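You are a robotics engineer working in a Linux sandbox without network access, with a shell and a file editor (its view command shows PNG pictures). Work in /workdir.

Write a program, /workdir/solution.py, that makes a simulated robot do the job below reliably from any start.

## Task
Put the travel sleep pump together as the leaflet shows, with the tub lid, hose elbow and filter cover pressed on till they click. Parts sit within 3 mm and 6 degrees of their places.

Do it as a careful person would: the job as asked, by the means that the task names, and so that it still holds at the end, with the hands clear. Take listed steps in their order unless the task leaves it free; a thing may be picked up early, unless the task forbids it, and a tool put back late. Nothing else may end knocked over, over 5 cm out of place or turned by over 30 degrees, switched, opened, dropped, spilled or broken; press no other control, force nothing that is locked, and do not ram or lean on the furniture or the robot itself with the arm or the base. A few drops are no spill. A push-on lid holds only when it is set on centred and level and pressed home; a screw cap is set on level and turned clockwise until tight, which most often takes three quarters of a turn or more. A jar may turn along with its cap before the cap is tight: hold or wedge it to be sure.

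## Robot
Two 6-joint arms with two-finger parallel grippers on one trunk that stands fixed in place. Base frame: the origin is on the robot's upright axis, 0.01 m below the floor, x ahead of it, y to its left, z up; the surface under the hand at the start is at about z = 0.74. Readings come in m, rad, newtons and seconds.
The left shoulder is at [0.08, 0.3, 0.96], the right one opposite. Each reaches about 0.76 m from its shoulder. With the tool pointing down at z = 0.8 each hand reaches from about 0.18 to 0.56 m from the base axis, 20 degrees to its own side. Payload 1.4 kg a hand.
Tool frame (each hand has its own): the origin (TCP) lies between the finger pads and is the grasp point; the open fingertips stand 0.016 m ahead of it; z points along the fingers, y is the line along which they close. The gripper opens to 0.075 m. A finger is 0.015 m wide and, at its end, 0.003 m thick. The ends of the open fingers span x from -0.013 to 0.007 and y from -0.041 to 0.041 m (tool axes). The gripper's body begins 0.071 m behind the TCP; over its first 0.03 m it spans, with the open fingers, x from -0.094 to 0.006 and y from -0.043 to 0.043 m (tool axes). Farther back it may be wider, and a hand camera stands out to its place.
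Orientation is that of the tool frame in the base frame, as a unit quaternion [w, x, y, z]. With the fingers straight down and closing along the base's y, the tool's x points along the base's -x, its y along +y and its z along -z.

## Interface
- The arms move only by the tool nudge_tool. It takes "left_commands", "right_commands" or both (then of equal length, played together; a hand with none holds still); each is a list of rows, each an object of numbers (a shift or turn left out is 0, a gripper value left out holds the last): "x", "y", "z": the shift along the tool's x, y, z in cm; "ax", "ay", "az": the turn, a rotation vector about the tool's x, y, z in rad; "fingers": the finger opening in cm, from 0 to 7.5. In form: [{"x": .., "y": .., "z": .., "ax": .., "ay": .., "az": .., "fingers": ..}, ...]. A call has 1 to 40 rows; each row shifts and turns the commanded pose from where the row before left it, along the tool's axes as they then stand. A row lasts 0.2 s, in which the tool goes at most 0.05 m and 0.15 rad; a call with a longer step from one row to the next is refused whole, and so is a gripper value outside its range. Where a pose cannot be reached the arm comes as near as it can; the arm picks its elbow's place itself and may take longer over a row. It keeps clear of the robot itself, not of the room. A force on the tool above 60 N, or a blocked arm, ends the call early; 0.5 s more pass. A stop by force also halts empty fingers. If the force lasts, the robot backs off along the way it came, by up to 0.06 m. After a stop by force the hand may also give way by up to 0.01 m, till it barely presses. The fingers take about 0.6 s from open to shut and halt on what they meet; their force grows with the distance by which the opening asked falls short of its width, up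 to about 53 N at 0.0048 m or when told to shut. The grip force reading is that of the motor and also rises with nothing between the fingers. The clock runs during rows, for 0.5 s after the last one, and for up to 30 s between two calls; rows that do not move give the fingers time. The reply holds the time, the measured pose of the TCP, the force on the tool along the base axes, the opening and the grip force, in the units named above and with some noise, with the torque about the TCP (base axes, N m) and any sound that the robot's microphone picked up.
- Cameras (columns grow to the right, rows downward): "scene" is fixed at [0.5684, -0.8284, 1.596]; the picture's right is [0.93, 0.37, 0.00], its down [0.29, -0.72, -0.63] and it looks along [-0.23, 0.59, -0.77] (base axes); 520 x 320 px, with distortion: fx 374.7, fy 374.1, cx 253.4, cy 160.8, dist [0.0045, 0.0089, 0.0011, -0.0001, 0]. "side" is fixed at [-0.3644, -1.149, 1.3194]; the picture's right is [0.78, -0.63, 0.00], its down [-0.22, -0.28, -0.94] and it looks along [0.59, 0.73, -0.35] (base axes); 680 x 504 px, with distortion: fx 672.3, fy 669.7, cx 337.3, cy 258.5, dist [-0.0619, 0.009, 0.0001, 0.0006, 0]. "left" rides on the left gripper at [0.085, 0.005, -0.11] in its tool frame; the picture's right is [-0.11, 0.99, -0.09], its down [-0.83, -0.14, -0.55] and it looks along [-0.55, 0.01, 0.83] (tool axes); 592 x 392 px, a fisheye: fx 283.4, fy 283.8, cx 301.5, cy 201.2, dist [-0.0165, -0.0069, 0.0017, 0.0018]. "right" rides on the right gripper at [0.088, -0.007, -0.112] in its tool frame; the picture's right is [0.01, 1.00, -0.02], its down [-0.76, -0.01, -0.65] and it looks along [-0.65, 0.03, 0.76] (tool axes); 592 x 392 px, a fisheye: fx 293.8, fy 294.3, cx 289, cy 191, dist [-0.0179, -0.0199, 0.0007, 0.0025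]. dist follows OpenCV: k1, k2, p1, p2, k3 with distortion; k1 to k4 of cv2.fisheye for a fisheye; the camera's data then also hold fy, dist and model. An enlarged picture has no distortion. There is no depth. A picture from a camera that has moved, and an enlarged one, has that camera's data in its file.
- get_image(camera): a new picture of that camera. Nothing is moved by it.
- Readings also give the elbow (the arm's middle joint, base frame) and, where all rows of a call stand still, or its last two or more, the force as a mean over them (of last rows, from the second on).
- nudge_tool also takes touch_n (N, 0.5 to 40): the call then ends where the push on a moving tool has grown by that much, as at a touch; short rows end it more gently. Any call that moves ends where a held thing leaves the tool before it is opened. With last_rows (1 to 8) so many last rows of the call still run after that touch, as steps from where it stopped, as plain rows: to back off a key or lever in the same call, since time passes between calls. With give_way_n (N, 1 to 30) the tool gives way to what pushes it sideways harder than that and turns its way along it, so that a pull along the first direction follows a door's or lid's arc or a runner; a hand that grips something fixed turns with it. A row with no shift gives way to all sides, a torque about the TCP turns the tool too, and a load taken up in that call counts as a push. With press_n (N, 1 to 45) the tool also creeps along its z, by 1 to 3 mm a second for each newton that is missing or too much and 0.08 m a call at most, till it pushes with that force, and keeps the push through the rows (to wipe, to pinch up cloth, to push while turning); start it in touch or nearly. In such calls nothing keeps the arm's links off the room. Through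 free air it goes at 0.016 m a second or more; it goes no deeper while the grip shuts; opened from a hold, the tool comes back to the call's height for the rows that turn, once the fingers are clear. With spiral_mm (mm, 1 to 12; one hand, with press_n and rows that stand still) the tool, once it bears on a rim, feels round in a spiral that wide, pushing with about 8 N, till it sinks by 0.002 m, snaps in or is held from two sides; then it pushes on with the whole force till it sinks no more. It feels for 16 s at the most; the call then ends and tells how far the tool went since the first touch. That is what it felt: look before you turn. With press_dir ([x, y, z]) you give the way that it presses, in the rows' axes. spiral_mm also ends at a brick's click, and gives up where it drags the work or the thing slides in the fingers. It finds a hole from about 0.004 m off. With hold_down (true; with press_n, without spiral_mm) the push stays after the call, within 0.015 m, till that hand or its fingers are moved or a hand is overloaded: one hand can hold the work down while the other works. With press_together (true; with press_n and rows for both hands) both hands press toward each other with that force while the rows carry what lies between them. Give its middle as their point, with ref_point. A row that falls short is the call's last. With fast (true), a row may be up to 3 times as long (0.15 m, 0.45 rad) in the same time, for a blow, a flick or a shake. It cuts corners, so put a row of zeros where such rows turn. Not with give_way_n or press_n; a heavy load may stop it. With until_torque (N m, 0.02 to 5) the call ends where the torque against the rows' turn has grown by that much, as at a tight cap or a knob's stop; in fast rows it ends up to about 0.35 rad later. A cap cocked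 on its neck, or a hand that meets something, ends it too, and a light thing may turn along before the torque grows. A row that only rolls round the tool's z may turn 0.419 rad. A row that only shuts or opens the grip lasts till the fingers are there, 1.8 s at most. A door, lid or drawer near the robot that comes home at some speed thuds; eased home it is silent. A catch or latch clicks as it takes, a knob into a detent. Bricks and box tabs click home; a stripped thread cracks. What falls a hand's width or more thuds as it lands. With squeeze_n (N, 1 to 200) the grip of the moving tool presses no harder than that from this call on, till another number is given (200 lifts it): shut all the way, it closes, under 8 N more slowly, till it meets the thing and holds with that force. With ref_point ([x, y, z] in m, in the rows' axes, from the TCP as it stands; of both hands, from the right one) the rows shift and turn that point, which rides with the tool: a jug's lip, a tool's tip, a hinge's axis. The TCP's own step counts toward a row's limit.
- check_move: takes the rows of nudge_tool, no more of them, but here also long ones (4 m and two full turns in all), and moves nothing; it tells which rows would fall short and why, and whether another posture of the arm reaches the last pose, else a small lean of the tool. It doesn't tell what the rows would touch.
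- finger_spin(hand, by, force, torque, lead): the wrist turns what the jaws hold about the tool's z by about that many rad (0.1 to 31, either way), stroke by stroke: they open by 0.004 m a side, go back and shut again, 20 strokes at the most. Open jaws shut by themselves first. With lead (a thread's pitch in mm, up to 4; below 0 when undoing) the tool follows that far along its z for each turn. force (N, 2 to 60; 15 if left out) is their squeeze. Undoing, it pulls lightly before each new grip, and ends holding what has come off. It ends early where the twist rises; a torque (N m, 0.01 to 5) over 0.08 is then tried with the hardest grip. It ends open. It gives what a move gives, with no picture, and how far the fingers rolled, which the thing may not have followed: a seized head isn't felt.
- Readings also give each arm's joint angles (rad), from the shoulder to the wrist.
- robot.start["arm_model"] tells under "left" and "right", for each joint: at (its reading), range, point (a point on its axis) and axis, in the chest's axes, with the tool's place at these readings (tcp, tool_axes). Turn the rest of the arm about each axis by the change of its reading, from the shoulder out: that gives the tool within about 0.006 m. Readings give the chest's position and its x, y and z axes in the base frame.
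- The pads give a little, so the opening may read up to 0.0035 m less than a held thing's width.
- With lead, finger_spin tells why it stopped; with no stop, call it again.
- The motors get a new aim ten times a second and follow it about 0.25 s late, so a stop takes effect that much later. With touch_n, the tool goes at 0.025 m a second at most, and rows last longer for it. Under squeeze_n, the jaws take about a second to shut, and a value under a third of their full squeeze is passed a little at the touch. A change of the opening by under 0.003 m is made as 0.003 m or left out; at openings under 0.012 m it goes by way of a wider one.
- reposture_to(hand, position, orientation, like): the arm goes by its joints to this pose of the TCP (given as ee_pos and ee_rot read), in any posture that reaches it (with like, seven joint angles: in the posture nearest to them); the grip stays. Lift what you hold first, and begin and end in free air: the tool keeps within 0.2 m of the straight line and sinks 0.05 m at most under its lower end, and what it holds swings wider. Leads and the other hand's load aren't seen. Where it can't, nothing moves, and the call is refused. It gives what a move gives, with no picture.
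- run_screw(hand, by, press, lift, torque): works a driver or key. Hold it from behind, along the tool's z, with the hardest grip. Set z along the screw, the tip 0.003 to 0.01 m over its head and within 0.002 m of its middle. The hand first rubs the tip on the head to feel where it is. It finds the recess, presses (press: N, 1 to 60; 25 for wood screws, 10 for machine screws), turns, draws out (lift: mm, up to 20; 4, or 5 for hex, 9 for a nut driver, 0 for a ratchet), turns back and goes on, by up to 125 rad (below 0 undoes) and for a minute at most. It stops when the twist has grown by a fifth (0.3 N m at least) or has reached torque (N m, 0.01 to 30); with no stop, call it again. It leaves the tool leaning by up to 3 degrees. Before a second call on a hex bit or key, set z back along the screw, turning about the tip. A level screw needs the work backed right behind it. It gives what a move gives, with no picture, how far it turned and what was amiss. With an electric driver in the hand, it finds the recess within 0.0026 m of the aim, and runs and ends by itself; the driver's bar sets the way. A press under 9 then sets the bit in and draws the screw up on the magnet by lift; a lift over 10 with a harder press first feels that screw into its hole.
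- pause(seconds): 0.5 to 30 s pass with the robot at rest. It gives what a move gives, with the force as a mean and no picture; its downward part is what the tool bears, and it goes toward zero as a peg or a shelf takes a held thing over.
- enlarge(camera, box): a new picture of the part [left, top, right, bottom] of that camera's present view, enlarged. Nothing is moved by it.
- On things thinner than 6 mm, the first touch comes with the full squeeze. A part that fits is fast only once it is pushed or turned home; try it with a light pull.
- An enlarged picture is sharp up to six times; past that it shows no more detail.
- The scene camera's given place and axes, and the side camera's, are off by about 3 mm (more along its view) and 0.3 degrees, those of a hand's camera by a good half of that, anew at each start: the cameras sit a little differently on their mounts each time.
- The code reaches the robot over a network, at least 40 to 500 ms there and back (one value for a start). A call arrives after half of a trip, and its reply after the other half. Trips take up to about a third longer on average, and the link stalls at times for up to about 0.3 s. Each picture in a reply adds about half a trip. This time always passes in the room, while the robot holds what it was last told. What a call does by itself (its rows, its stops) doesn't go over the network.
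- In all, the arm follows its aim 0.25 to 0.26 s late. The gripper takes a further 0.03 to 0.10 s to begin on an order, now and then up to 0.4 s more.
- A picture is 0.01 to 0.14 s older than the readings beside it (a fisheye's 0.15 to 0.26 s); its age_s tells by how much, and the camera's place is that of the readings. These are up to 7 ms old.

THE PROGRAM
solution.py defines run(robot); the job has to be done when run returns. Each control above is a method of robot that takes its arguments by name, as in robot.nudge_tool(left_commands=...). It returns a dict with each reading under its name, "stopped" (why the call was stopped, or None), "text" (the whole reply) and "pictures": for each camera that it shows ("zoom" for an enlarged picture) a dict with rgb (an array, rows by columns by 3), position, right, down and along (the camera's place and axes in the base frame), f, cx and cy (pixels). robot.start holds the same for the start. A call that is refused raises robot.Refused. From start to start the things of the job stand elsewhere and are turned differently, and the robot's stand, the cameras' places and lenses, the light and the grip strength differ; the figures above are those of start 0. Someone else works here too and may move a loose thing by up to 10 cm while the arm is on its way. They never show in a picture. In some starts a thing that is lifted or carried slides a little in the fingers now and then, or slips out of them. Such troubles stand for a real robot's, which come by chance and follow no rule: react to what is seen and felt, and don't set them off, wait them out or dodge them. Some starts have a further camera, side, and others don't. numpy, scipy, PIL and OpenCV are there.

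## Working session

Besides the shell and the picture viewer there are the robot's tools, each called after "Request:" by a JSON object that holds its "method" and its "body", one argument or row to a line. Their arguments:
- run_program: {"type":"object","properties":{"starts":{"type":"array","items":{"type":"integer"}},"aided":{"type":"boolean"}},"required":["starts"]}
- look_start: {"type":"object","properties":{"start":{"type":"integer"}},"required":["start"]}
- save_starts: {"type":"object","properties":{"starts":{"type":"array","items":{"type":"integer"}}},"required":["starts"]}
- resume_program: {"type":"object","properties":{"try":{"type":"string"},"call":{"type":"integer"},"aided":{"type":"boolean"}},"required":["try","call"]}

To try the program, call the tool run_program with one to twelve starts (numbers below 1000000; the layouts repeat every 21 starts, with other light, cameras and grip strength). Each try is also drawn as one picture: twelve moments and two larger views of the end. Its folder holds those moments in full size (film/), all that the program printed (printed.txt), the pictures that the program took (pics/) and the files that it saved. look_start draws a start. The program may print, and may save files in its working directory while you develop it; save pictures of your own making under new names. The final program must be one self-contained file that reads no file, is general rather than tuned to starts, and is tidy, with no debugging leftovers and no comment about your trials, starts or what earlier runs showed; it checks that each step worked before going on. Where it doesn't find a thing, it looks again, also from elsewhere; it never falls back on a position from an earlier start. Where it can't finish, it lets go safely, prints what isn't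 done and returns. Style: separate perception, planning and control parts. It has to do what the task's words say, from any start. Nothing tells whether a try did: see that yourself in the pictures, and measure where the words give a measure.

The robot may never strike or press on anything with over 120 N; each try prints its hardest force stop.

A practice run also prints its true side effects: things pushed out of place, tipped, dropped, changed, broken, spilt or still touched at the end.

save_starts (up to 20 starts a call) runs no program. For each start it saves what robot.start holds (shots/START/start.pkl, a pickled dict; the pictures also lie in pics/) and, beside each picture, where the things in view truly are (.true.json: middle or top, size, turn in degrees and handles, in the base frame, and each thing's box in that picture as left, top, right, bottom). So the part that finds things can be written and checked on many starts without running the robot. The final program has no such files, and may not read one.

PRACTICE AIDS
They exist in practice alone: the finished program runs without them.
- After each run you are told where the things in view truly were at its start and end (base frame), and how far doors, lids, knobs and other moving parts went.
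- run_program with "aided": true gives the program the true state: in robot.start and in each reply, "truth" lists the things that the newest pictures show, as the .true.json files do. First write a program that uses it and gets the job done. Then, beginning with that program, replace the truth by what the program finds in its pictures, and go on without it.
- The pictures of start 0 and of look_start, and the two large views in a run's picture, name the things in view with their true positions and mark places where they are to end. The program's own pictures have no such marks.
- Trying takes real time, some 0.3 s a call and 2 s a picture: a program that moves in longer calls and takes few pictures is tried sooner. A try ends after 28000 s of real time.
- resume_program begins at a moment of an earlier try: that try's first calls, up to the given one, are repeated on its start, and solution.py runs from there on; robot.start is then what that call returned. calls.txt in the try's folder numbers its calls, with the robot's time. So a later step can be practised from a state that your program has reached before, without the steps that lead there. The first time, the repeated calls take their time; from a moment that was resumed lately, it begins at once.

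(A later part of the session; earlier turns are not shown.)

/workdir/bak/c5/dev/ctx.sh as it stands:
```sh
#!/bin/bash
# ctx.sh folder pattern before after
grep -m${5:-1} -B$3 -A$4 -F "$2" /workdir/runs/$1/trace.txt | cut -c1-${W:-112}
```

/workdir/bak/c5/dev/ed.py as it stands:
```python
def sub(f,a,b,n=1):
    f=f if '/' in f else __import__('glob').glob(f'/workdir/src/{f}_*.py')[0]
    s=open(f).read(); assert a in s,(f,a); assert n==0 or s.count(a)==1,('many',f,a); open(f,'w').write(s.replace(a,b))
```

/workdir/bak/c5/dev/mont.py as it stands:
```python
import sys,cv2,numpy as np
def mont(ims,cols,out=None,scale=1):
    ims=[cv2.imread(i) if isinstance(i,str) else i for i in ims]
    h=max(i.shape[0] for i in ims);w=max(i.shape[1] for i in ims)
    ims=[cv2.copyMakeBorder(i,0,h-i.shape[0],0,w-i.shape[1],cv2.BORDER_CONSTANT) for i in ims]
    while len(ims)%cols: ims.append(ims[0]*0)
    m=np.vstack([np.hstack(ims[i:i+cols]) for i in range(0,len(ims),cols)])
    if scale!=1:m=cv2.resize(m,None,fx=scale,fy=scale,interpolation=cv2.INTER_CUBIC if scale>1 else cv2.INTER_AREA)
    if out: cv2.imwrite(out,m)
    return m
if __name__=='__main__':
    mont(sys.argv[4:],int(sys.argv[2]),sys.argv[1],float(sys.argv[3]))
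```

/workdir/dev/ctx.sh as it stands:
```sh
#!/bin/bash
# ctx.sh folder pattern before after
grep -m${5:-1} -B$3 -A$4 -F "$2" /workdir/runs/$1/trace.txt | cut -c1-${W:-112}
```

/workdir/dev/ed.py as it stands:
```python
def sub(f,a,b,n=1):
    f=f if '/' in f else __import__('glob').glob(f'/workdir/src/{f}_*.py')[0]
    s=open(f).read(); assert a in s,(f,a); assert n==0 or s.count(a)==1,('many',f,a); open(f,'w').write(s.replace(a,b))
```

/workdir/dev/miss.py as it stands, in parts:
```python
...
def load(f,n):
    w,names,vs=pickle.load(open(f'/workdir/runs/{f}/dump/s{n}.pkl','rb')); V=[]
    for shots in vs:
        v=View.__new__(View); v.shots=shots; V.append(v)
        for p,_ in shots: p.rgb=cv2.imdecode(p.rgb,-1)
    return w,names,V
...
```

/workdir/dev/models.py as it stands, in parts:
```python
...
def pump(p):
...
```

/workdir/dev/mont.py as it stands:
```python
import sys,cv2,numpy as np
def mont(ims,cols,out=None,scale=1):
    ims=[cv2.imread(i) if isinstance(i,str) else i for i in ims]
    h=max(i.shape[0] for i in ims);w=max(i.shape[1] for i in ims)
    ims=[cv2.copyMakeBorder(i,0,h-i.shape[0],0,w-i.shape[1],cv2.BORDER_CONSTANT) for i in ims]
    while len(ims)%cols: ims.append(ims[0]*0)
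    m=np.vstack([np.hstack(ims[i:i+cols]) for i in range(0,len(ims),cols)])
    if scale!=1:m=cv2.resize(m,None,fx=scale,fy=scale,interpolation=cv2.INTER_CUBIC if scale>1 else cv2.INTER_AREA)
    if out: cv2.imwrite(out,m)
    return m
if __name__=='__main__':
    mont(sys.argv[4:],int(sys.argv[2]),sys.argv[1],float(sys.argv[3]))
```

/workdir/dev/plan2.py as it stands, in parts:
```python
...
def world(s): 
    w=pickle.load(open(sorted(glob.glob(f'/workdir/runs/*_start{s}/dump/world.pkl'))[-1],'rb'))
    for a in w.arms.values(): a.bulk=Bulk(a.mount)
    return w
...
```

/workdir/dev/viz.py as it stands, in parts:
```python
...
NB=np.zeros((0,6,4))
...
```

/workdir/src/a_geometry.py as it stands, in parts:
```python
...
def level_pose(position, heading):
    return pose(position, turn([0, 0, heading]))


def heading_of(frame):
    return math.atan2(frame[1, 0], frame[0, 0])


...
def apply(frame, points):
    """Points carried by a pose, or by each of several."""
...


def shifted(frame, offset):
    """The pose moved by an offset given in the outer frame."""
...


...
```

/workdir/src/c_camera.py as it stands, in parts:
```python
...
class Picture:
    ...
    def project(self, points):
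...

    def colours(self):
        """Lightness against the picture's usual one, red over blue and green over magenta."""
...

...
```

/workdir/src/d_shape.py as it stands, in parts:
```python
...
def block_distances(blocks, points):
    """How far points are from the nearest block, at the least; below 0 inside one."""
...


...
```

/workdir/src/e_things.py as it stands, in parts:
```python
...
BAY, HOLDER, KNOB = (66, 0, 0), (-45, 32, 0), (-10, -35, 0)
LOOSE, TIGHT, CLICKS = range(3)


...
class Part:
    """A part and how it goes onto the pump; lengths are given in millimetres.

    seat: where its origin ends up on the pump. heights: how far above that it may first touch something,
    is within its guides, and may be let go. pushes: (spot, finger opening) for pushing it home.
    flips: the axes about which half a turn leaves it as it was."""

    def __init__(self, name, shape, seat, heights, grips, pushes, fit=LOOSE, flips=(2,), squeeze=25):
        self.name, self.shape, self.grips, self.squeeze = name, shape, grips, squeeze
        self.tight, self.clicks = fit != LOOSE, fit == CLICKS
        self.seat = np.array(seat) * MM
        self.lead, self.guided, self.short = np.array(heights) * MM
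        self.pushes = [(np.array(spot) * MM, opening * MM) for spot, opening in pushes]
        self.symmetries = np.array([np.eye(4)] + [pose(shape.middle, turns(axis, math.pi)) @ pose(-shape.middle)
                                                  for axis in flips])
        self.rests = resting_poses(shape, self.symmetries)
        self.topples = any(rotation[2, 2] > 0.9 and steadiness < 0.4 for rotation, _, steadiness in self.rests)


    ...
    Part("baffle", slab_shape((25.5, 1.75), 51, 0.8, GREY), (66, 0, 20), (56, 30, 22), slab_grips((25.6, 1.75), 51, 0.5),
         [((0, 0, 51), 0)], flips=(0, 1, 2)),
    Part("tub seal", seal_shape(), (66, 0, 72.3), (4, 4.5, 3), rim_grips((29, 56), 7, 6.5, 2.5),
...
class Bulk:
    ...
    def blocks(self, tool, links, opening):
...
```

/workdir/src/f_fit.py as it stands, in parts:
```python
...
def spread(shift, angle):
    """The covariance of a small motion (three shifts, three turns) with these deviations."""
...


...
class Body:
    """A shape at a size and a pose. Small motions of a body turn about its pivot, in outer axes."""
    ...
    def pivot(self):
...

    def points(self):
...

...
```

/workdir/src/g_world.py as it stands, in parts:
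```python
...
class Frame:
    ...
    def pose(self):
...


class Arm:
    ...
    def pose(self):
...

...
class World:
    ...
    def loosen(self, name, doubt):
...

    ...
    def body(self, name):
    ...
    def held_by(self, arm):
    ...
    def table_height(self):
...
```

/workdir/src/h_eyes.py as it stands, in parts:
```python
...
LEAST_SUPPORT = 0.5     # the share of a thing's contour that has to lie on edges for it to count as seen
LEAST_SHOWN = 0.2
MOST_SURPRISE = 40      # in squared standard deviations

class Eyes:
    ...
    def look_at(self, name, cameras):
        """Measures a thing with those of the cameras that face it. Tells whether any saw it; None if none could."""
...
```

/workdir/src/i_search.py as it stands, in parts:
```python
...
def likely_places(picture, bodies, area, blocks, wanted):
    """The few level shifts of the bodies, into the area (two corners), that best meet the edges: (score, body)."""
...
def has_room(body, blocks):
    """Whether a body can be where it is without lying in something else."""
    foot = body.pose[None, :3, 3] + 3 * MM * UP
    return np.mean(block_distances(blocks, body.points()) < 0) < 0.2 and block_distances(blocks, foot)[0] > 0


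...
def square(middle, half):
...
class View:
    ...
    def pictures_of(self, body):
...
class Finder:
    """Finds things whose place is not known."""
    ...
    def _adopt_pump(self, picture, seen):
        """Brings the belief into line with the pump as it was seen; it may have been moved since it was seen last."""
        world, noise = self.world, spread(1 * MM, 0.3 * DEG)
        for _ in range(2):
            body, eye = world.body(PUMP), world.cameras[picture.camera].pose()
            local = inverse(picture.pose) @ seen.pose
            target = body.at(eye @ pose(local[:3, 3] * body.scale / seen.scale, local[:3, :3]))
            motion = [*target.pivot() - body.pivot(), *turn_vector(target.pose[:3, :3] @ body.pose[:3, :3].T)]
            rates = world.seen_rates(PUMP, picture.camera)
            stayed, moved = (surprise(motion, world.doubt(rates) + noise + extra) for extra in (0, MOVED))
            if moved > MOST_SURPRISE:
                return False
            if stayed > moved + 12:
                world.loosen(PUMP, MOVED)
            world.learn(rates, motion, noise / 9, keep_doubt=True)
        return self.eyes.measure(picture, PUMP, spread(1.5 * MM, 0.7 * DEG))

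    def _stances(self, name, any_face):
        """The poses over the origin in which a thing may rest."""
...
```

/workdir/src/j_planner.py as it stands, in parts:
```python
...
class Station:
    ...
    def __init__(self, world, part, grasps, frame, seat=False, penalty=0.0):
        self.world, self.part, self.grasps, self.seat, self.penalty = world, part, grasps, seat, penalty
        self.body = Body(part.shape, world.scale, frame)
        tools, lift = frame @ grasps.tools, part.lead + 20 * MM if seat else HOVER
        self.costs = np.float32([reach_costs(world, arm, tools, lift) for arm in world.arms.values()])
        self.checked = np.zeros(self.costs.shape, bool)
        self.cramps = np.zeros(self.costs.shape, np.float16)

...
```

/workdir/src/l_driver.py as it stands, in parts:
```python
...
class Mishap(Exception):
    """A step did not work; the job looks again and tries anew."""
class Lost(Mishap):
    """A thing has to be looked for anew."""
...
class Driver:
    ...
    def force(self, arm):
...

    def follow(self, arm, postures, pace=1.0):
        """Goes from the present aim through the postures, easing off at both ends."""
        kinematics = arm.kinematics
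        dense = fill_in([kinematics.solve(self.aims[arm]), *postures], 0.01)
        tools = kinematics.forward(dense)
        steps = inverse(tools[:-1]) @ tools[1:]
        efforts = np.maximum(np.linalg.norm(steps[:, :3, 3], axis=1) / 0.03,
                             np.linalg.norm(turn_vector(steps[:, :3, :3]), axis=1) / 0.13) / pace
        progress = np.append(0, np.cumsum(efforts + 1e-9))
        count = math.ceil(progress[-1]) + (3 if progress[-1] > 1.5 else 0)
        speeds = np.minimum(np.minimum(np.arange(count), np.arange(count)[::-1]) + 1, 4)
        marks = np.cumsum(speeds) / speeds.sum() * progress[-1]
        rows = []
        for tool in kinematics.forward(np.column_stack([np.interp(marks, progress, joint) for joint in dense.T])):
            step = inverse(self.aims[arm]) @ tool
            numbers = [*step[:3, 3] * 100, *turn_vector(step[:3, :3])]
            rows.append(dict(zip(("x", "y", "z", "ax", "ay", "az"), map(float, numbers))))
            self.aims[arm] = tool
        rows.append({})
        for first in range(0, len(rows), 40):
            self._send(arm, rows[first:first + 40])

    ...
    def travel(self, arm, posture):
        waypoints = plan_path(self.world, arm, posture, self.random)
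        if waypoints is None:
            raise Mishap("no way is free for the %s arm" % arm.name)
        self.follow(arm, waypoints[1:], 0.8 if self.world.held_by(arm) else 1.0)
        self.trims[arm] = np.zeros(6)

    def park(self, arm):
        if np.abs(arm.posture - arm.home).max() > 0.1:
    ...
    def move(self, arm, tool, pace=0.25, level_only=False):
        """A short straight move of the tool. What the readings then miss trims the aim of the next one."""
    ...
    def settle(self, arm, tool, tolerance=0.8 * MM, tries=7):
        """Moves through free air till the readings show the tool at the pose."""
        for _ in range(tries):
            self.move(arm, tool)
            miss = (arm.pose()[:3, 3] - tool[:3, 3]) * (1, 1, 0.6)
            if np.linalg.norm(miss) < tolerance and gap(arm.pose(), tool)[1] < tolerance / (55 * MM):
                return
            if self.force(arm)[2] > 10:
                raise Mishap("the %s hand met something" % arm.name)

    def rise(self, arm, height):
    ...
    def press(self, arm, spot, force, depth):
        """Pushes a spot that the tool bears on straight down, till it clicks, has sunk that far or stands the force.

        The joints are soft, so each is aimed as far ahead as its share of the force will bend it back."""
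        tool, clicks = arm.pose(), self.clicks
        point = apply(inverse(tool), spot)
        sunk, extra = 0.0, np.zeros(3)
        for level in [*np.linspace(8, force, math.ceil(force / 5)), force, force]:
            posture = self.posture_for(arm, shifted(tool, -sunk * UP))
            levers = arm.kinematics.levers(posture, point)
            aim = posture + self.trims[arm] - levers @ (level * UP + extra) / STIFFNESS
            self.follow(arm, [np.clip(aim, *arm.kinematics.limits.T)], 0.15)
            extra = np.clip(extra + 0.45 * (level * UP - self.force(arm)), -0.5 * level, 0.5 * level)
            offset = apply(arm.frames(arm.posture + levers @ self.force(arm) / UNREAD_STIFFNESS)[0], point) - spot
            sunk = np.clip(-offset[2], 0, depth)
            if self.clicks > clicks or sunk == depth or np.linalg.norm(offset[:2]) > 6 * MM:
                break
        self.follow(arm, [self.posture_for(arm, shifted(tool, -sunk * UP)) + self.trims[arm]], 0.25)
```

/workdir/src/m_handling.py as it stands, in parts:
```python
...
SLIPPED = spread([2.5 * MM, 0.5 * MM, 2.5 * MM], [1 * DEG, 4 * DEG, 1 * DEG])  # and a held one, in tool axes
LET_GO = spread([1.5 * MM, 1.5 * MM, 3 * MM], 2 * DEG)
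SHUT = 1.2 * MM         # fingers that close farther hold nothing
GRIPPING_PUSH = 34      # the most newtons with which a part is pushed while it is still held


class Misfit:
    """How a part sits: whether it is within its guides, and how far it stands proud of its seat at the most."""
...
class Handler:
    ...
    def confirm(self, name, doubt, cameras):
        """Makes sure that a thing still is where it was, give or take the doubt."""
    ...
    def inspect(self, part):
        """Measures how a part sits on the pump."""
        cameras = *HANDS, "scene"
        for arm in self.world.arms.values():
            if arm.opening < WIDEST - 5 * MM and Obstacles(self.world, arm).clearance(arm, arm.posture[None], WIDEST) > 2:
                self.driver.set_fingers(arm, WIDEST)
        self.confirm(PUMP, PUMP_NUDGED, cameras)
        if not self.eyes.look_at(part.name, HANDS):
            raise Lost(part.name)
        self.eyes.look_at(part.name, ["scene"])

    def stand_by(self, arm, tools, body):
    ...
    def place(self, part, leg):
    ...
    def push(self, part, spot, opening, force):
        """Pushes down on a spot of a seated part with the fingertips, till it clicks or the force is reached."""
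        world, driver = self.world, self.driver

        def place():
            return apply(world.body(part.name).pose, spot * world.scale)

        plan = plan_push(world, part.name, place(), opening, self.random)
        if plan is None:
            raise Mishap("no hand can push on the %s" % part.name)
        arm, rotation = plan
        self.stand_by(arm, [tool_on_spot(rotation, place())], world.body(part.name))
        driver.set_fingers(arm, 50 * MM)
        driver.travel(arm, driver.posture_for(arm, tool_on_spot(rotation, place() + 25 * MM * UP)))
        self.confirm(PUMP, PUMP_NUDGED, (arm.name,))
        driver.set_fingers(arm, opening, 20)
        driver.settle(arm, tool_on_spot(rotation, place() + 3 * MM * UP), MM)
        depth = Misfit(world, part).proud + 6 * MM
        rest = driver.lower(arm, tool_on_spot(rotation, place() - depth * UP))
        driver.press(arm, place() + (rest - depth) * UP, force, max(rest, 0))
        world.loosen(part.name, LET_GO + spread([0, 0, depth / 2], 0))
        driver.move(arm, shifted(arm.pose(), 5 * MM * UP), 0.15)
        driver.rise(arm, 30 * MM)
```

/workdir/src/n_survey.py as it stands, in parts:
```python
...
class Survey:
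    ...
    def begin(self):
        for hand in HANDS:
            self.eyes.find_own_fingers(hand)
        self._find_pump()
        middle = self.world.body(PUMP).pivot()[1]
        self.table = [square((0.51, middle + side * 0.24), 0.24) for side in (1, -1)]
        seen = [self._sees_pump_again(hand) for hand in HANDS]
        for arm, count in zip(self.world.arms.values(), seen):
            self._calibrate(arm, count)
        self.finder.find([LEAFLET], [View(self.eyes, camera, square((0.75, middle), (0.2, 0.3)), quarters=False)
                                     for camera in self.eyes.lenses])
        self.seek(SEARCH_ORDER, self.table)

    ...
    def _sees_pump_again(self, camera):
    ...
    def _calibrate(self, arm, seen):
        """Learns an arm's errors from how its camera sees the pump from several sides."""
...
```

View /tmp/m.png

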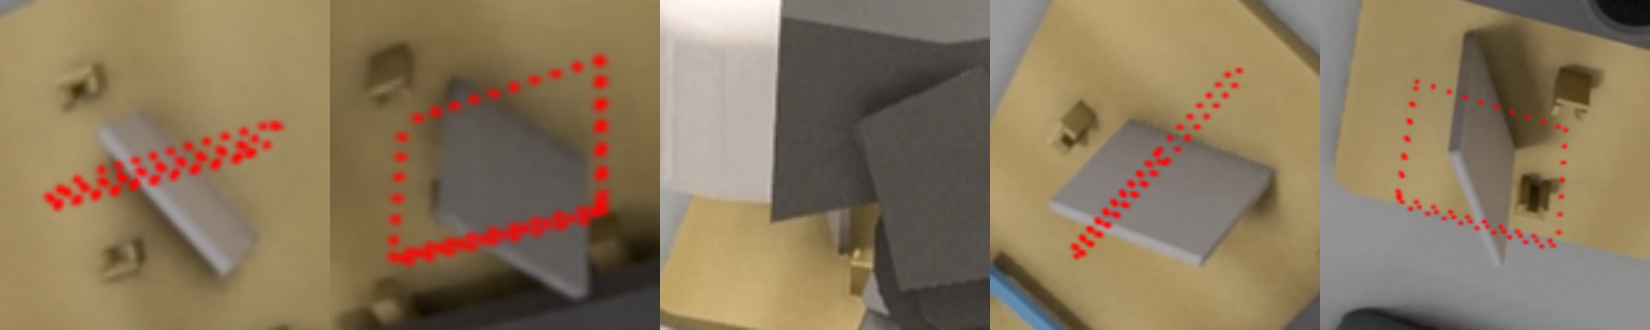

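```bash
cd /workdir && cat > /tmp/t.py <<'E'
import sys; sys.path[:0]=['/workdir/dev']
from miss import *
w,names,V=load('032_start58',10); F=Finder(w,None); blocks=np.vstack([w.body(n).blocks() for n in w.things])
bodies=[Body(SHAPES['baffle'],w.scale,f) for f in F._stances('baffle',False)]
b=Body(SHAPES['baffle'],w.scale,level_pose((.428,.138,w.table_height()+.009),-58*DEG)); ims=[]
for v in V:
    for p in v.pictures_of(b):
        L=likely_places(p,bodies,square((.428,.138),.03),NB,2)
        c=p.project(b.pivot()).astype(int)
        print(p.camera,p.cast,p.colours()[c[1],c[0]].round(2),[(round(s,2),(x.pivot()*1e3).round(),round(heading_of(x.pose)/DEG),has_room(x,blocks)) for s,x in L])
E
OPENBLAS_NUM_THREADS=1 python /tmp/t.py
```

```text
left [0.07782054 0.0272305 ] [-0.12  0.07 -0.04] [(np.float64(0.74), array([422., 142., 771.]), 120, np.False_), (np.float64(0.57), array([403., 102., 746.]), 7, np.True_)]
left [0.07782054 0.0272305 ] [-0.6   0.08 -0.04] [(np.float64(0.8), array([422., 146., 771.]), 127, np.False_), (np.float64(0.58), array([405.,  98., 746.]), 7, np.True_)]
scene [0.1546588 0.011724 ] [-1.15  0.01  0.  ] [(np.float64(0.84), array([471., 145., 746.]), 30, np.False_), (np.float64(0.82), array([471., 147., 746.]), 120, np.False_)]
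left [0.07782054 0.0272305 ] [-0.3   0.07 -0.04] [(np.float64(1.1), array([430., 142., 771.]), 120, np.False_), (np.float64(0.61), array([451., 144., 746.]), 112, np.False_)]
left [0.07782054 0.0272305 ] [-0.42  0.26 -0.  ] [(np.float64(0.66), array([402., 134., 771.]), 0, np.False_), (np.float64(0.65), array([422., 142., 771.]), 120, np.False_)]
```

```bash
cd /workdir && cat >> /tmp/t.py <<'E'
b=Body(SHAPES['baffle'],w.scale,level_pose((.430,.142,w.table_height()+.009),120*DEG))
print(w.table_height(),w.scale)
for n in w.things:
    B=w.body(n).blocks(); print(n,(w.body(n).pose[:3,3]*1e3).round(),round(heading_of(w.body(n).pose)/DEG),np.mean(block_distances(B,b.points())<0),block_distances(B,b.pose[None,:3,3]+3*MM*UP).round(4))
print([ (r.round(2).tolist(),h,s) for r,h,s in PARTS[1].rests])
E
OPENBLAS_NUM_THREADS=1 python /tmp/t.py | tail -14
```

```text
left [0.07782054 0.0272305 ] [-0.42  0.26 -0.  ] [(np.float64(0.66), array([402., 134., 771.]), 0, np.False_), (np.float64(0.65), array([422., 142., 771.]), 120, np.False_)]
0.7356759739759544 1.0412399500121785
pump [508. -81. 736.] -7 0.0 [0.1421]
leaflet [731. -31. 739.] 7 0.0 [0.2429]
tub seal [571. 144. 759.] 95 0.0 [0.0823]
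tub lid [433. 233. 760.] 95 0.0 [0.0574]
filter cover [ 621. -381.  748.] 155 0.0 [0.3749]
tub board [507. 192. 739.] 95 0.391304347826087 [0.002]
water tub [576. -89. 752.] 173 0.0 [0.1541]
coarse filter [ 516. -409.  746.] 51 0.0 [0.4052]
hose elbow [ 489. -254.  760.] -162 0.0 [0.2768]
filter board [ 570. -344.  739.] 116 0.0 [0.3964]
pleated filter [ 645. -256.  749.] 46 0.0 [0.4289]
[([[1.0, 0.0, 0.0], [0.0, 0.0, -1.0], [0.0, 1.0, 0.0]], np.float64(0.0018), np.float64(13.722222646077432)), ([[0.0, -0.0, -1.0], [0.0, 1.0, -0.0], [1.0, 0.0, 0.0]], np.float64(0.0255), np.float64(0.06862745098039215)), ([[1.0, 0.0, 0.0], [0.0, 1.0, 0.0], [0.0, 0.0, 1.0]], np.float64(0.0), np.float64(0.0372549014932969))]
```

```bash
cd /workdir && cat > /tmp/q.py <<'E'
import re,glob,numpy as np
n=0;L=[]
for f in sorted(glob.glob('runs/02[89]_*/trace.txt')+glob.glob('runs/03*/trace.txt')):
    for l in open(f):
        m=re.match(r'\s+fit(\d+) (\w+) (.+) sup (\S+) shown (\S+) \[(.*)\|(.*)\] r(\S+) c(\S+)( REJECT)?',l)
        if not m: continue
        n+=1; s=float(m[4]); r=float(m[8]); d=np.linalg.norm(list(map(float,m[6].split())))
        q=s+2*min(r,.05)
        if q<.68 and d>1.5 and s>=.5: L.append((m[3][-6:],f[14:16],m[1],m[2][0],s,r,round(d,1),m[5],m[9]))
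print(n,len(L))
for x in sorted(L): print(*x,end=' | ')
E
python /tmp/q.py
```

```text
3964 45
 elbow 70 120 l 0.65 -0.01 2.6 0.62 0.98 | baffle 47 45 l 0.61 -0.05 2.8 0.51 1.00 | baffle 47 47 s 0.6 -0.0 2.6 0.44 1.00 | baffle 47 60 l 0.56 -0.01 3.7 0.72 1.00 | baffle 48 58 l 0.61 -0.09 16.4 0.89 1.00 | baffle 48 68 l 0.7 -0.02 9.2 0.77 1.00 | baffle 48 76 r 0.53 -0.01 4.9 0.67 1.00 | baffle 52 51 r 0.56 0.02 2.4 0.43 1.00 | baffle 60 113 l 0.56 -0.03 4.5 0.32 1.00 | baffle 61 43 l 0.69 -0.03 2.5 0.85 0.91 | baffle 61 64 l 0.62 0.01 2.6 0.50 1.00 | baffle 62 31 s 0.6 -0.01 3.4 0.95 0.96 | baffle 70 53 r 0.73 -0.03 2.2 0.50 1.00 | baffle 72 101 l 0.54 -0.03 1.8 0.63 0.90 | baffle 72 156 l 0.57 -0.02 2.3 1.00 1.00 | baffle 72 50 l 0.53 -0.05 1.7 0.68 1.00 | baffle 72 53 l 0.53 -0.0 2.2 0.71 1.00 | baffle 72 56 l 0.52 -0.02 2.7 0.74 1.00 | baffle 72 64 l 0.52 -0.01 3.9 0.81 1.00 | baffle 72 67 l 0.68 -0.02 8.2 0.84 1.00 | baffle 72 73 l 0.61 0.0 7.4 0.90 0.94 | baffle 72 75 l 0.63 0.01 3.4 0.95 1.00 | baffle 72 78 s 0.58 -0.02 7.5 0.61 0.99 | baffle 72 85 r 0.58 -0.1 2.3 0.66 1.00 | baffle 72 86 s 0.53 -0.02 2.2 0.59 1.00 | baffle 72 90 r 0.59 -0.05 5.0 0.70 0.97 | baffle 72 93 l 0.56 -0.04 2.1 0.63 0.81 | baffle 72 94 r 0.57 -0.02 2.0 0.70 1.00 | baffle 72 97 l 0.54 -0.02 1.8 0.63 0.87 | baffle 72 98 r 0.6 0.03 1.5 0.73 1.00 | er tub 58 18 l 0.55 0.0 3.4 0.54 0.98 | er tub 60 27 s 0.55 0.02 3.9 0.61 0.93 | er tub 60 65 l 0.6 -0.12 9.4 0.45 0.91 | er tub 60 93 r 0.52 -0.0 6.7 0.58 1.00 | filter 59 173 l 0.69 -0.02 16.9 0.86 0.53 | filter 59 174 r 0.53 -0.01 3.1 1.00 0.71 | filter 59 188 r 0.51 -0.04 3.0 0.86 0.62 | filter 59 189 s 0.5 -0.07 2.1 0.89 0.74 | filter 61 178 l 0.58 -0.05 9.6 0.52 0.98 | filter 61 182 r 0.56 -0.1 12.1 0.58 0.49 | pump 49 113 l 0.57 0.01 1.9 0.32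 1.00 | pump 52 75 l 0.56 0.03 4.5 0.38 1.00 | pump 60 22 r 0.65 -0.06 9.2 0.53 1.00 | pump 60 28 r 0.6 -0.1 6.3 0.53 1.00 | pump 60 34 r 0.58 -0.13 4.5 0.55 1.00 | 
```

```bash
cd /workdir && for f in runs/*/trace.txt; do grep -H -B3 "left the tool" $f | grep -v " fit" | cut -c6-150; done | head -50
```

```text
014_start2/trace.txt-t70 r _send n8 z107.8 err[ 1.585 -6.741 13.669] 3.0° F[-6 -2 20] o13.8 seat[-5.5 7.8 43.0|1.8 2.3 -0.4] 
014_start2/trace.txt-t73 r _send n7 z105.9 err[ 0.768 -7.303 12.055] 2.5° F[-4  4 20] o14.9 seat[-4.5 8.5 40.9|1.6 1.8 -0.6] 
014_start2/trace.txt:t74 r _send n2 z95.1 err[0. 0. 0.] 0.0° F[2 4 6] o2.7 seat[-1.8 3.5 29.7|0.6 0.6 -0.3] stopped in row 2 (right hand): the he
014_start2/trace.txt:## MISHAP stopped in row 2 (right hand): the held thing left the tool; the commanded pose is now the measured one
023_start44/trace.txt-t1656 r settle<pick z126.4 e(0 -1 0) F(-2 -1 1) o63.0 
023_start44/trace.txt-t1657 r settle<pick z126.0 e(-0 -1 0) F(2 0 1) o63.0 
023_start44/trace.txt-t1659 r set_fingers<pick z125.6 e(1 -1 -0) F(1 1 4) o42.1 
023_start44/trace.txt:t1662 r rise<pick z166.8 e(2 -1 -4) F(-1 -0 -1) o22.3 seat[0.6 -4.1 53.5|-2.1 -1.7 -2.0] stopped in row 8 (right hand): the
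032_start61/trace.txt-t490 r rise<pick z73.3 e(-2 -0 -3) F(0 -0 -2) o43.6 
032_start61/trace.txt:t496 r travel<place z48.9 e(-1 0 1) F(-0 0 0) o23.0  stopped in row 28 (right hand): the held thing left the tool; the comm
032_start61/trace.txt-t497 l rest<travel z271.6 e(0 0 0) F(1 -1 0) o74.9 
032_start61/trace.txt-t498 r rest<travel z48.8 e(0 -0 0) F(-0 1 -0) o0.0 
032_start61/trace.txt:## ! [368] stopped in row 28 (right hand): the held thing left the tool; the commanded pose is now the measured one
032_start62/trace.txt-t874 r travel<park z250.0 e(0 -1 -0) F(0 0 -2) o46.5 
032_start62/trace.txt-== step hose elbow call 523 cpu 96
032_start62/trace.txt-## route elbo R48(0,61)1.2 short 0.0 tcp [10.3 10.6 32.6]
032_start62/trace.txt:t878 r travel<place z218.1 e(1 -421 55) F(1 0 -1) o11.0  heard: thud stopped in row 8 (right hand): the held thing left the
032_start62/trace.txt-t879 l rest<travel z296.5 e(0 0 0) F(-2 -1 -0) o53.4 
032_start62/trace.txt-t880 r rest<travel z218.0 e(0 0 0) F(0 -0 1) o0.0 
032_start62/trace.txt:## ! [526] stopped in row 8 (right hand): the held thing left the tool; the commanded pose is now the measured one
```

```bash
cd /workdir && for f in runs/02[389]*/trace.txt runs/03*/trace.txt; do awk -v F=${f:5:11} '/## route elbo/{r=$0; on=1} /HOME hose/{on=0} on&&/rise<pick/{print F, substr(r,14), prev, $7} {for(i=1;i<=NF;i++) if($i~/^o[0-9]/) prev=$i}' $f | cut -c1-140; done; grep -A14 -m1 "route elbo" runs/032_start61/trace.txt | tail -1 >/dev/null; W=130 dev/ctx.sh 032_start61 "left the tool" 8 0
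```

```text
023_start42  L49(-6,-5)4.0+L49(44,-46)5.0+R28(-8,-8)1.8 short 0.0 tcp [ 8.9 10.6 38.4] o48.4 -1)
023_start42  L49(48,-42)4.8+R28(-5,-5)1.8 short 0.0 tcp [ 6.9 10.6 42.1] o48.4 -2)
023_start42  R28(-12,-12)1.8 short 0.0 tcp [-0.  -1.5 34.9] o26.9 -2)
023_start43  L47(52,-39)5.2+R27(17,17)1.8 short 0.0 tcp [ 6.  10.2 38.1] o46.1 -3)
023_start43  R27(15,15)1.7 short 0.0 tcp [-0.8 -3.  34.1] o25.7 -2)
023_start44  L47(49,-40)5.1+L27(-1,-1)1.6 short 0.0 tcp [ 7.9 10.1 42.8] o45.7 -1)
023_start44  L27(2,1)1.6 short 0.0 tcp [ 0.1  0.3 34.1] o25.2 -1)
023_start45  R22(31,31)5.3+L48(-29,61)4.4 short 0.0 tcp [ 9.1 21.1 31.6] o21.5 1)
023_start45  L48(-28,61)4.6 short 0.0 tcp [ 8.4 10.5 36.7] o47.5 -3)
028_start44  L47(51,-39)5.1+L27(5,5)1.6 short 0.0 tcp [ 6.6 10.1 41.3] o45.7 -1)
028_start44  L27(8,7)1.6 short 0.0 tcp [ 0.5  2.  34.1] o25.5 -1)
028_start46  R45(47,-44)5.2+R26(8,8)1.7 short 0.0 tcp [ 8.3  9.7 39.4] o43.8 -2)
028_start46  R26(11,11)1.7 short 0.0 tcp [-0.   2.6 33.5] o24.3 -2)
028_start47  R47(21,21)4.1+L47(-33,57)2.8 short 0.0 tcp [11.7 10.1 20.9] o46.0 -2)
028_start47  L47(-35,55)2.9 short 0.0 tcp [ 8.2 10.1 31.8] o46.4 -1)
028_start48  L45(48,-43)3.6 short 0.0 tcp [ 8.4  9.8 33. ] o44.5 -1)
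030_start51  R45(49,-42)5.4+R26(21,21)1.9 short 0.0 tcp [ 8.6  9.7 40.5] o43.9 -2)
030_start51  R26(24,24)1.9 short 0.0 tcp [ 1.1 -4.1 34.2] o24.5 -2)
030_start52  R20(22,28)5.8+R44(52,-38)4.2 short 0.0 tcp [ 9.8 18.6 28.7] o19.5 -1)
030_start53  L44(50,-41)5.3+L44(44,44)2.5 short 0.0 tcp [ 8.3  9.5 37.6] o42.9 -1)
030_start53  L44(46,47)2.5 short 0.0 tcp [-7.1  9.5 32.2] o43.3 -1)
031_start54  L46(46,-45)5.2+L26(12,12)1.7 short 0.0 tcp [ 7.9  9.9 37.8] o45.2 -5)
031_start54  L26(15,15)1.7 short 0.0 tcp [ 0.9 -3.3 34. ] o25.7 -2)
031_start55  L48(17,16)4.0+R48(-36,55)4.7+L48(24,24)2.0 short 0.0 tcp [11.4 10.3 25.8] o46.9 -1)
031_start55  R48(-35,56)4.7+L48(32,32)2.1 short 0.0 tcp [ 7.9 10.3 36. ] o47.2 -1)
031_start55  L48(25,26)2.1 short 0.0 tcp [-3.7 10.3 34.1] o46.9 -1)
031_start56  L23(37,37)5.2+L50(-33,57)5.7+R28(-1,-1)1.8 short 0.0 tcp [ 7.8 30.8 32.5] o22.2 -4)
031_start56  L50(-33,58)5.7+R28(2,2)1.8 short 0.0 tcp [ 8.6 10.8 41.8] o49.1 -3)
031_start56  R28(1,0)1.8 short 0.0 tcp [-0.5  1.7 34.6] o27.3 -2)
031_start57  L44(52,-39)5.1+R25(36,36)2.3 short 0.0 tcp [ 6.9  9.5 42. ] o43.4 -3)
031_start57  R25(37,37)2.3 short 0.0 tcp [-1.2 -4.3 32.9] o24.2 -2)
032_start59  L44(39,-37)5.6+L25(30,30)2.0 short 0.0 tcp [ 8.   9.5 43.9] o43.0 -2)
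032_start59  L25(29,29)2.0 short 0.0 tcp [ 0.   4.8 34.2] o24.1 -1)
032_start60  L23(34,34)5.4+R50(-35,55)5.6+R28(-18,-18)1.8 short 0.0 tcp [ 7.  25.3 32.6] o22.2 -2)
032_start60  R50(-34,57)6.0+R28(-17,-17)1.8 short 0.0 tcp [ 6.4 10.8 28.8] o49.1 -3)
032_start60  R28(-21,-21)1.8 short 0.0 tcp [ 0.   0.9 35. ] o27.3 -3)
032_start61  R45(10,9)3.9+L45(-23,67)3.2 short 0.0 tcp [11.8  9.6 25.5] o43.6 -3)
032_start61  R45(-10,-10)3.8+R45(-34,56)3.1 short 0.0 tcp [-11.2   9.6  32.3] o43.6 -2)
032_start61  R45(-35,55)3.0 short 0.0 tcp [-8.7  9.6 36.3] o43.6 -1)
032_start62  L48(40,39)5.9+R48(-32,59)3.1 short 0.0 tcp [ 9.2 10.3 19.3] o46.5 -3)
032_start62  R48(-31,59)3.1 short 0.0 tcp [ 8.3 10.3 32.5] o46.5 -2)
032_start62  R48(-32,59)3.2 short 0.0 tcp [ 9.7 10.3 33.1] o46.7 -0)
032_start63  L49(-10,-8)3.9+L49(-34,56)4.8+R28(16,16)1.8 short 0.0 tcp [10.2 10.6 30.2] o48.2 -1)
032_start63  L49(-37,53)4.7+R28(17,17)1.8 short 0.0 tcp [ 8.5 10.6 37.9] o48.2 -1)
032_start63  R28(-12,-12)1.8 short 0.0 tcp [-0.  -1.3 34.9] o26.8 -2)
032_start70  L44(48,47)5.4+R44(49,-41)5.2+R25(28,28)2.0 short 0.0 tcp [ 8.6  9.5 18.9] o43.2 -3)
032_start70  R44(47,-43)5.1+R25(27,27)2.0 short 0.0 tcp [ 7.6  9.5 39.8] o43.2 -2)
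032_start70  R25(28,28)2.0 short 0.0 tcp [-1.1 -4.2 33.1] o24.0 -1)
  fit124 right hose elbow sup 0.86 shown 0.81 [0.1 0.4 -0.3|-0.1 -0.1 -0.0] r0.34 c1.00 
  fit125 scene hose elbow sup 0.79 shown 0.29 [0.3 -0.5 1.1|0.1 -0.1 -0.1] r0.25 c1.00 
t484 r settle<pick z36.7 e(-1 -0 2) F(-4 0 1) o65.9 
t485 r settle<pick z31.8 e(-1 -0 2) F(-2 -1 2) o65.9 
t487 r set_fingers<pick z31.9 e(-1 -0 2) F(-0 -1 1) o43.6 
t490 r rise<pick z73.3 e(-2 -0 -3) F(0 -0 -2) o43.6 
  fit126 right hose elbow sup 0.84 shown 0.77 [-0.3 -0.3 -0.6|-0.0 0.1 -0.2] r0.28 c0.97 
  fit127 scene hose elbow sup 0.79 shown 0.19 [0.1 0.2 1.1|0.5 -0.3 0.1] r0.28 c1.00 REJECT
t496 r travel<place z48.9 e(-1 0 1) F(-0 0 0) o23.0  stopped in row 28 (right hand): the held thing left the tool; the commanded p
```

```bash
cd /workdir && tail -22 runs/032_start62/trace.txt | cut -c1-200; W=120 dev/ctx.sh 032_start72 "route baff" 0 52 | tail -36
```

```text
t1340 r settle<place z146.2 e(-2 -0 -0) F(0 -2 2) o46.5 seat[1.0 0.4 18.5|-0.1 -0.2 0.2]
  fit237 left pump sup 0.74 shown 0.69 [0.0 0.2 -0.1|-0.0 0.0 -0.0] r0.16 c1.00 
  fit238 scene pump sup 0.77 shown 0.55 [-0.0 0.0 0.1|0.1 0.2 -0.0] r0.24 c1.00 
  fit239 right hose elbow sup 0.82 shown 0.77 [0.2 -0.0 -0.1|0.1 -0.0 -0.0] r0.29 c0.75 
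  fit240 left hose elbow sup 0.75 shown 0.38 [-0.1 -0.3 -0.1|0.1 -0.3 -0.1] r0.19 c0.65 
t1343 r settle<place z144.3 e(-2 -1 -0) F(-1 -3 2) o46.5 seat[0.4 0.3 16.6|-0.1 -0.1 0.1]
t1345 r lower<place z142.2 e(-1 0 0) F(-1 -1 2) o46.5 seat[-0.2 -1.0 14.5|-0.3 -0.1 0.0]
t1346 r lower<place z139.4 e(-1 0 0) F(-1 -5 0) o46.5 seat[0.7 -0.2 11.6|0.1 -0.2 -0.3]
t1348 r lower<place z135.8 e(-1 -1 -1) F(1 2 -1) o46.5 seat[-1.0 1.3 8.1|0.1 0.4 0.1]
t1349 r lower<place z135.4 e(-0 -1 1) F(-0 -3 1) o46.5 seat[-0.4 0.2 7.7|0.1 0.4 0.2]
t1351 r lower<place z131.9 e(0 -1 0) F(-2 -4 -0) o46.5 seat[-0.9 0.6 4.1|0.3 0.1 -0.3]
t1352 r lower<place z130.7 e(-1 -1 1) F(0 -0 2) o46.5 seat[0.3 0.5 2.9|0.2 0.1 -0.2]
t1353 r lower<place z129.0 e(0 -2 2) F(-1 0 0) o46.5 seat[-0.7 0.7 1.2|0.3 0.1 0.2]
t1355 r lower<place z127.9 e(-0 -2 2) F(0 0 3) o46.5 seat[-0.1 0.5 0.1|0.1 0.2 0.1]
t1357 r press<place z126.3 e(11 1 13) F(-0 -3 7) o46.5 seat[0.4 0.7 -1.5|0.1 -0.1 0.1]
t1360 r press<place z124.9 e(19 8 20) F(-0 -2 12) o46.5 seat[0.4 1.7 -2.9|0.2 -0.1 -0.1]
t1361 r press<place z124.9 e(26 13 27) F(-0 -2 12) o46.5 seat[0.4 1.7 -2.9|0.2 -0.1 -0.1] right hand out of reach, approached as far as the arm can: row 3 (row 3: the arm would meet the robot's body; 
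t1362 l rest<press z297.2 e(0 0 0) F(-0 -1 -1) o53.4 
t1364 r rest<press z127.9 e(2 1 3) F(-1 -6 2) o46.5 seat[-1.3 0.2 0.2|0.0 0.6 -0.2]
t1365 r set_fingers<has_dropped z127.9 e(2 1 3) F(-1 -5 2) o46.5 seat[-1.3 0.2 0.2|0.0 0.6 -0.2]
t1376 r rise<back_off z168.5 e(-0 1 -1) F(0 4 -2) o46.5 seat[-0.9 -0.5 40.9|-0.1 0.5 -0.2]
t1382 r travel<park z250.0 e(-0 -2 -1) F(2 -1 0) o46.5 
  fit39 scene baffle sup 0.84 shown 0.67 [-0.5 -0.8 -0.7|-0.6 0.4 -0.4] r0.13 c1.00 
t331 l travel<place z135.4 e(-0 1 0) F(3 -2 1) o2.8 seat[-0.4 -0.1 73.8|-0.1 0.3 0.5]
  fit40 right pump sup 0.77 shown 0.56 [-0.4 -0.3 3.1|0.4 0.6 -0.0] r0.20 c1.00 
  fit41 left baffle sup 0.77 shown 0.68 [-0.1 -0.6 -0.6|1.7 -0.3 0.1] r0.04 c0.98 
  fit42 right baffle sup 0.83 shown 0.60 [0.2 2.5 1.6|-1.2 0.2 0.1] r0.05 c0.97 
t335 l settle<place z121.2 e(0 1 2) F(0 0 2) o2.8 seat[-1.1 -0.0 60.2|-0.1 0.3 0.4]
t336 l settle<place z116.3 e(-1 2 -2) F(5 -2 0) o2.8 seat[-1.6 -2.0 55.2|-0.2 0.4 0.3]
t337 l settle<place z120.9 e(1 0 2) F(1 -1 1) o2.8 seat[0.8 2.2 59.8|0.5 0.0 -0.0]
t338 l settle<place z120.0 e(1 0 2) F(1 0 1) o2.8 seat[0.4 1.1 59.0|0.2 -0.3 -0.1]
  fit43 right pump sup 0.75 shown 0.55 [-0.1 -0.2 0.2|0.0 0.2 0.0] r0.15 c1.00 
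  fit44 left baffle sup 0.77 shown 0.68 [-0.1 -0.5 -0.6|0.4 -0.1 0.1] r0.04 c1.00 
  fit45 right baffle sup 0.80 shown 0.62 [-0.2 -0.3 0.1|-0.4 0.0 -0.2] r0.04 c0.96 
t341 l settle<place z117.8 e(-1 0 2) F(-2 1 1) o2.8 seat[0.5 -1.3 56.5|-0.1 -0.2 -0.1]
t342 l settle<place z116.0 e(-1 0 1) F(-3 2 0) o2.8 seat[0.4 -0.9 54.8|-0.2 -0.2 -0.1]
t343 l settle<place z116.9 e(0 -1 2) F(-5 3 -1) o2.8 seat[0.9 0.7 55.7|-0.0 -0.2 -0.2]
t344 l settle<place z115.9 e(-0 -0 0) F(4 -2 1) o2.8 seat[-0.2 -0.5 54.7|-0.2 0.3 -0.2]
t346 l lower<place z115.1 e(-1 -0 2) F(1 -0 2) o2.8 seat[-0.4 -0.5 53.8|-0.1 0.2 -0.1]
t347 l lower<place z113.2 e(-1 -1 3) F(-6 4 2) o2.8 seat[0.8 -0.6 52.0|0.1 -0.3 0.1]
t348 l lower<place z112.9 e(-1 0 5) F(-4 2 5) o2.8 seat[-0.3 -0.1 51.6|-0.0 -0.2 0.3]
t349 l lower<place z111.4 e(-1 -1 5) F(2 -2 7) o2.8 seat[1.6 -0.3 50.2|0.2 -0.5 0.1]
t350 l lower<place z111.4 e(-2 -2 5) F(-7 4 4) o2.8 seat[1.1 -0.0 50.1|-0.1 -0.2 0.0]
t352 l lower<place z111.1 e(-2 -2 6) F(-3 2 7) o2.8 seat[1.1 -0.0 49.8|-0.1 -0.2 0.0]
t353 l lower<place z111.2 e(-2 -3 6) F(-1 -1 6) o2.8 seat[0.7 0.1 50.0|-0.1 -0.3 0.1]
t354 l lower<place z110.0 e(-1 -4 5) F(5 -4 6) o2.8 seat[1.1 0.1 48.8|0.1 -0.3 -0.0]
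t355 l lower<place z109.3 e(-0 -4 4) F(5 -4 6) o2.8 seat[1.6 0.2 48.1|0.3 -0.3 -0.1]
t356 l lower<place z109.3 e(-1 -4 4) F(-6 3 1) o2.8 seat[1.9 0.0 48.0|0.1 -0.3 -0.0]
t358 l lower<place z108.9 e(-0 -3 6) F(2 -0 7) o2.8 seat[1.6 0.1 47.6|0.1 -0.3 -0.0]
t359 l lower<place z108.5 e(-1 -3 5) F(-6 2 4) o2.8 seat[1.4 0.4 47.3|0.0 -0.2 0.0]
t360 l lower<place z108.5 e(-2 -4 5) F(-3 0 6) o2.8 seat[1.1 0.4 47.3|-0.1 -0.3 0.0]
t361 l lower<place z107.8 e(-1 -6 5) F(3 -4 6) o2.8 seat[1.8 0.5 46.6|0.1 -0.6 -0.0]
t362 l lower<place z107.1 e(-1 -8 5) F(-3 -0 5) o2.8 seat[1.8 0.5 45.9|0.1 -0.7 -0.1]
t363 l lower<place z107.1 e(0 -8 5) F(4 -4 6) o2.8 seat[1.9 0.4 45.9|0.2 -0.7 0.0]
t365 l lower<place z106.6 e(0 -8 5) F(-5 3 3) o2.8 seat[2.7 -0.2 45.4|0.4 -0.5 -0.2]
t366 l lower<place z106.5 e(1 -8 6) F(-1 0 5) o2.8 seat[2.7 -0.1 45.2|0.3 -0.4 -0.2]
t367 l lower<place z106.2 e(1 -7 6) F(1 -4 7) o2.8 seat[2.1 0.3 45.0|-0.0 0.1 -0.2]
t368 l lower<place z105.9 e(-1 -8 5) F(4 -6 6) o2.8 seat[2.2 0.7 44.6|0.0 -0.2 -0.0]
```

```bash
cd /workdir && cat > /tmp/e.py <<'E'
import sys; sys.path.insert(0,'dev')
from ed import sub
# 5: room test, scene camera tied to the pump
sub('i','np.mean(block_distances(blocks, body.points()) < 0) < 0.2','np.mean(block_distances(blocks, body.points()) < -3.5 * MM) < 0.2')
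sub('n','''            self._calibrate(arm, count)
''','''            self._calibrate(arm, count)
        if not self.eyes.look_at(PUMP, ["scene"]):
            self._sees_pump_again("scene")
''')
# 1: weak fits
sub('h','''LEAST_SHOWN = 0.2
''','''CLEAR_SUPPORT = 0.68    # a fit with less may confirm a belief, but not shift it
LEAST_SHOWN = 0.2
''')
sub('h','''            return False
        information = fit''','''            return False
        if fit.support + 2 * min(fit.all_round, 0.05) < CLEAR_SUPPORT and np.linalg.norm(fit.vector[:3]) > 1.5 * MM:
            return False
        information = fit''')
sub('m','''        """Measures how a part sits on the pump."""
        cameras = *HANDS, "scene"
''','''        """Measures how a part sits on the pump; tells whether a hand's camera saw it there."""
''')
sub('m','''        self.confirm(PUMP, PUMP_NUDGED, cameras)
        if not self.eyes.look_at(part.name, HANDS):
            raise Lost(part.name)
        self.eyes.look_at(part.name, ["scene"])
''','''        self.confirm(PUMP, PUMP_NUDGED, (*HANDS, "scene"))
        seen = self.eyes.look_at(part.name, HANDS)
        if seen:
            self.eyes.look_at(part.name, ["scene"])
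        return bool(seen)
''')
sub('m','''        driver.press(arm, place() + (rest - depth) * UP, force, max(rest, 0))
        world.loosen(part.name, LET_GO + spread([0, 0, depth / 2], 0))
        driver.move(arm, shifted(arm.pose(), 5 * MM * UP), 0.15)
''','''        if rest < 0.5 * MM:
            raise Lost(part.name)
        rest -= driver.press(arm, place() + (rest - depth) * UP, force, rest)
        world.put(part.name, shifted(Misfit(world, part).seat, max(rest - OVERREACH, 0) * UP), PUSHED, world.things[PUMP])
        driver.move(arm, shifted(arm.pose(), 5 * MM * UP), 0.15)
''')
sub('m','depth = Misfit(world, part).proud + 6 * MM','depth = (place() - apply(Misfit(world, part).seat, spot * world.scale))[2] + OVERREACH')
sub('m','''LET_GO = spread([1.5 * MM, 1.5 * MM, 3 * MM], 2 * DEG)
''','''LET_GO = spread([1.5 * MM, 1.5 * MM, 3 * MM], 2 * DEG)
PUSHED = spread([0.7 * MM, 0.7 * MM, 1.5 * MM], [1.5 * DEG, 1.5 * DEG, 1 * DEG])
OVERREACH = 6 * MM      # fingertips that get this far below the top of a seated part have not met it
''')
sub('m','''        """Pushes down on a spot of a seated part with the fingertips, till it clicks or the force is reached."""''','''        """Pushes down on a spot of a seated part till it clicks or stands the force, and feels how high it sits then."""''')
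# 3: press may be cut short
sub('l','''        """Pushes a spot that the tool bears on straight down, till it clicks, has sunk that far or stands the force.

        The joints are soft, so each is aimed as far ahead as its share of the force will bend it back."""''','''        """Pushes a spot that the tool bears on straight down, till it clicks, has sunk that far or stands the force.

        The joints are soft, so each is aimed as far ahead as its share of the force will bend it back.
        Tells how far the spot sank."""''')
sub('l','''            self.follow(arm, [np.clip(aim, *arm.kinematics.limits.T)], 0.15)
''','''            try:
                self.follow(arm, [np.clip(aim, *arm.kinematics.limits.T)], 0.15)
            except Mishap:      # the arm can push no harder in this posture
                break
''')
sub('l','''+ self.trims[arm]], 0.25)
''','''+ self.trims[arm]], 0.25)
        return sunk
''')
# 2: hover
sub('l','''        self.follow(arm, waypoints[1:], 0.8 if self.world.held_by(arm) else 1.0)
        self.trims[arm] = np.zeros(6)
''','''        self.follow(arm, waypoints[1:], 0.8 if self.world.held_by(arm) else 1.0)
        self.trims[arm] = np.zeros(6)
        self._check_free(arm, 15)
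''')
sub('l','''            if self.force(arm)[2] > 10:
                raise Mishap("the %s hand met something" % arm.name)
''','''            self._check_free(arm, 10)
''')
sub('l','''    def follow(self, arm, postures, pace=1.0):''','''    def _check_free(self, arm, most_force):
        if self.force(arm)[2] > most_force:
            raise Mishap("the %s hand met something" % arm.name)

    def follow(self, arm, postures, pace=1.0):''')
sub('e','''    flips: the axes about which half a turn leaves it as it was."""

    def __init__(self, name, shape, seat, heights, grips, pushes, fit=LOOSE, flips=(2,), squeeze=25):
        self.name, self.shape, self.grips, self.squeeze = name, shape, grips, squeeze
''','''    flips: the axes about which half a turn leaves it as it was. twist: a turn about the upright with
    which it enters more easily."""

    def __init__(self, name, shape, seat, heights, grips, pushes, fit=LOOSE, flips=(2,), squeeze=25, twist=0.0):
        self.name, self.shape, self.grips, self.squeeze, self.twist = name, shape, grips, squeeze, twist
''')
sub('e','''np.array(heights) * MM
        self.pushes''','''np.array(heights) * MM
        self.hover = max(self.lead + 20 * MM, OVER_PUMP - self.seat[2])
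        self.pushes''')
sub('e','''LOOSE, TIGHT, CLICKS = range(3)
''','''OVER_PUMP = 94 * MM
LOOSE, TIGHT, CLICKS = range(3)
''')
sub('e','''[((0, 0, 51), 0)], flips=(0, 1, 2)),''','''[((0, 0, 51), 0)], flips=(0, 1, 2), squeeze=45, twist=30 * DEG),''')
sub('j','part.lead + 20 * MM if seat else HOVER','part.hover * world.scale if seat else HOVER')
E
python /tmp/e.py && grep -n "z[0-9.]* e(.*F(" runs/031_start5*/trace.txt runs/032*/trace.txt | grep " travel<" | sed 's/.*F(\(.*\)) o.*/\1/' | awk '{print $3}' | sort -n | uniq -c | tail -12 | tr '\n' ';'
```

```text
    134 0;    299 1;    255 2;     31 3;      1 4;      2 5;      1 25;      2 26;      1 27;      2 28;      1 29;      1 30;
```

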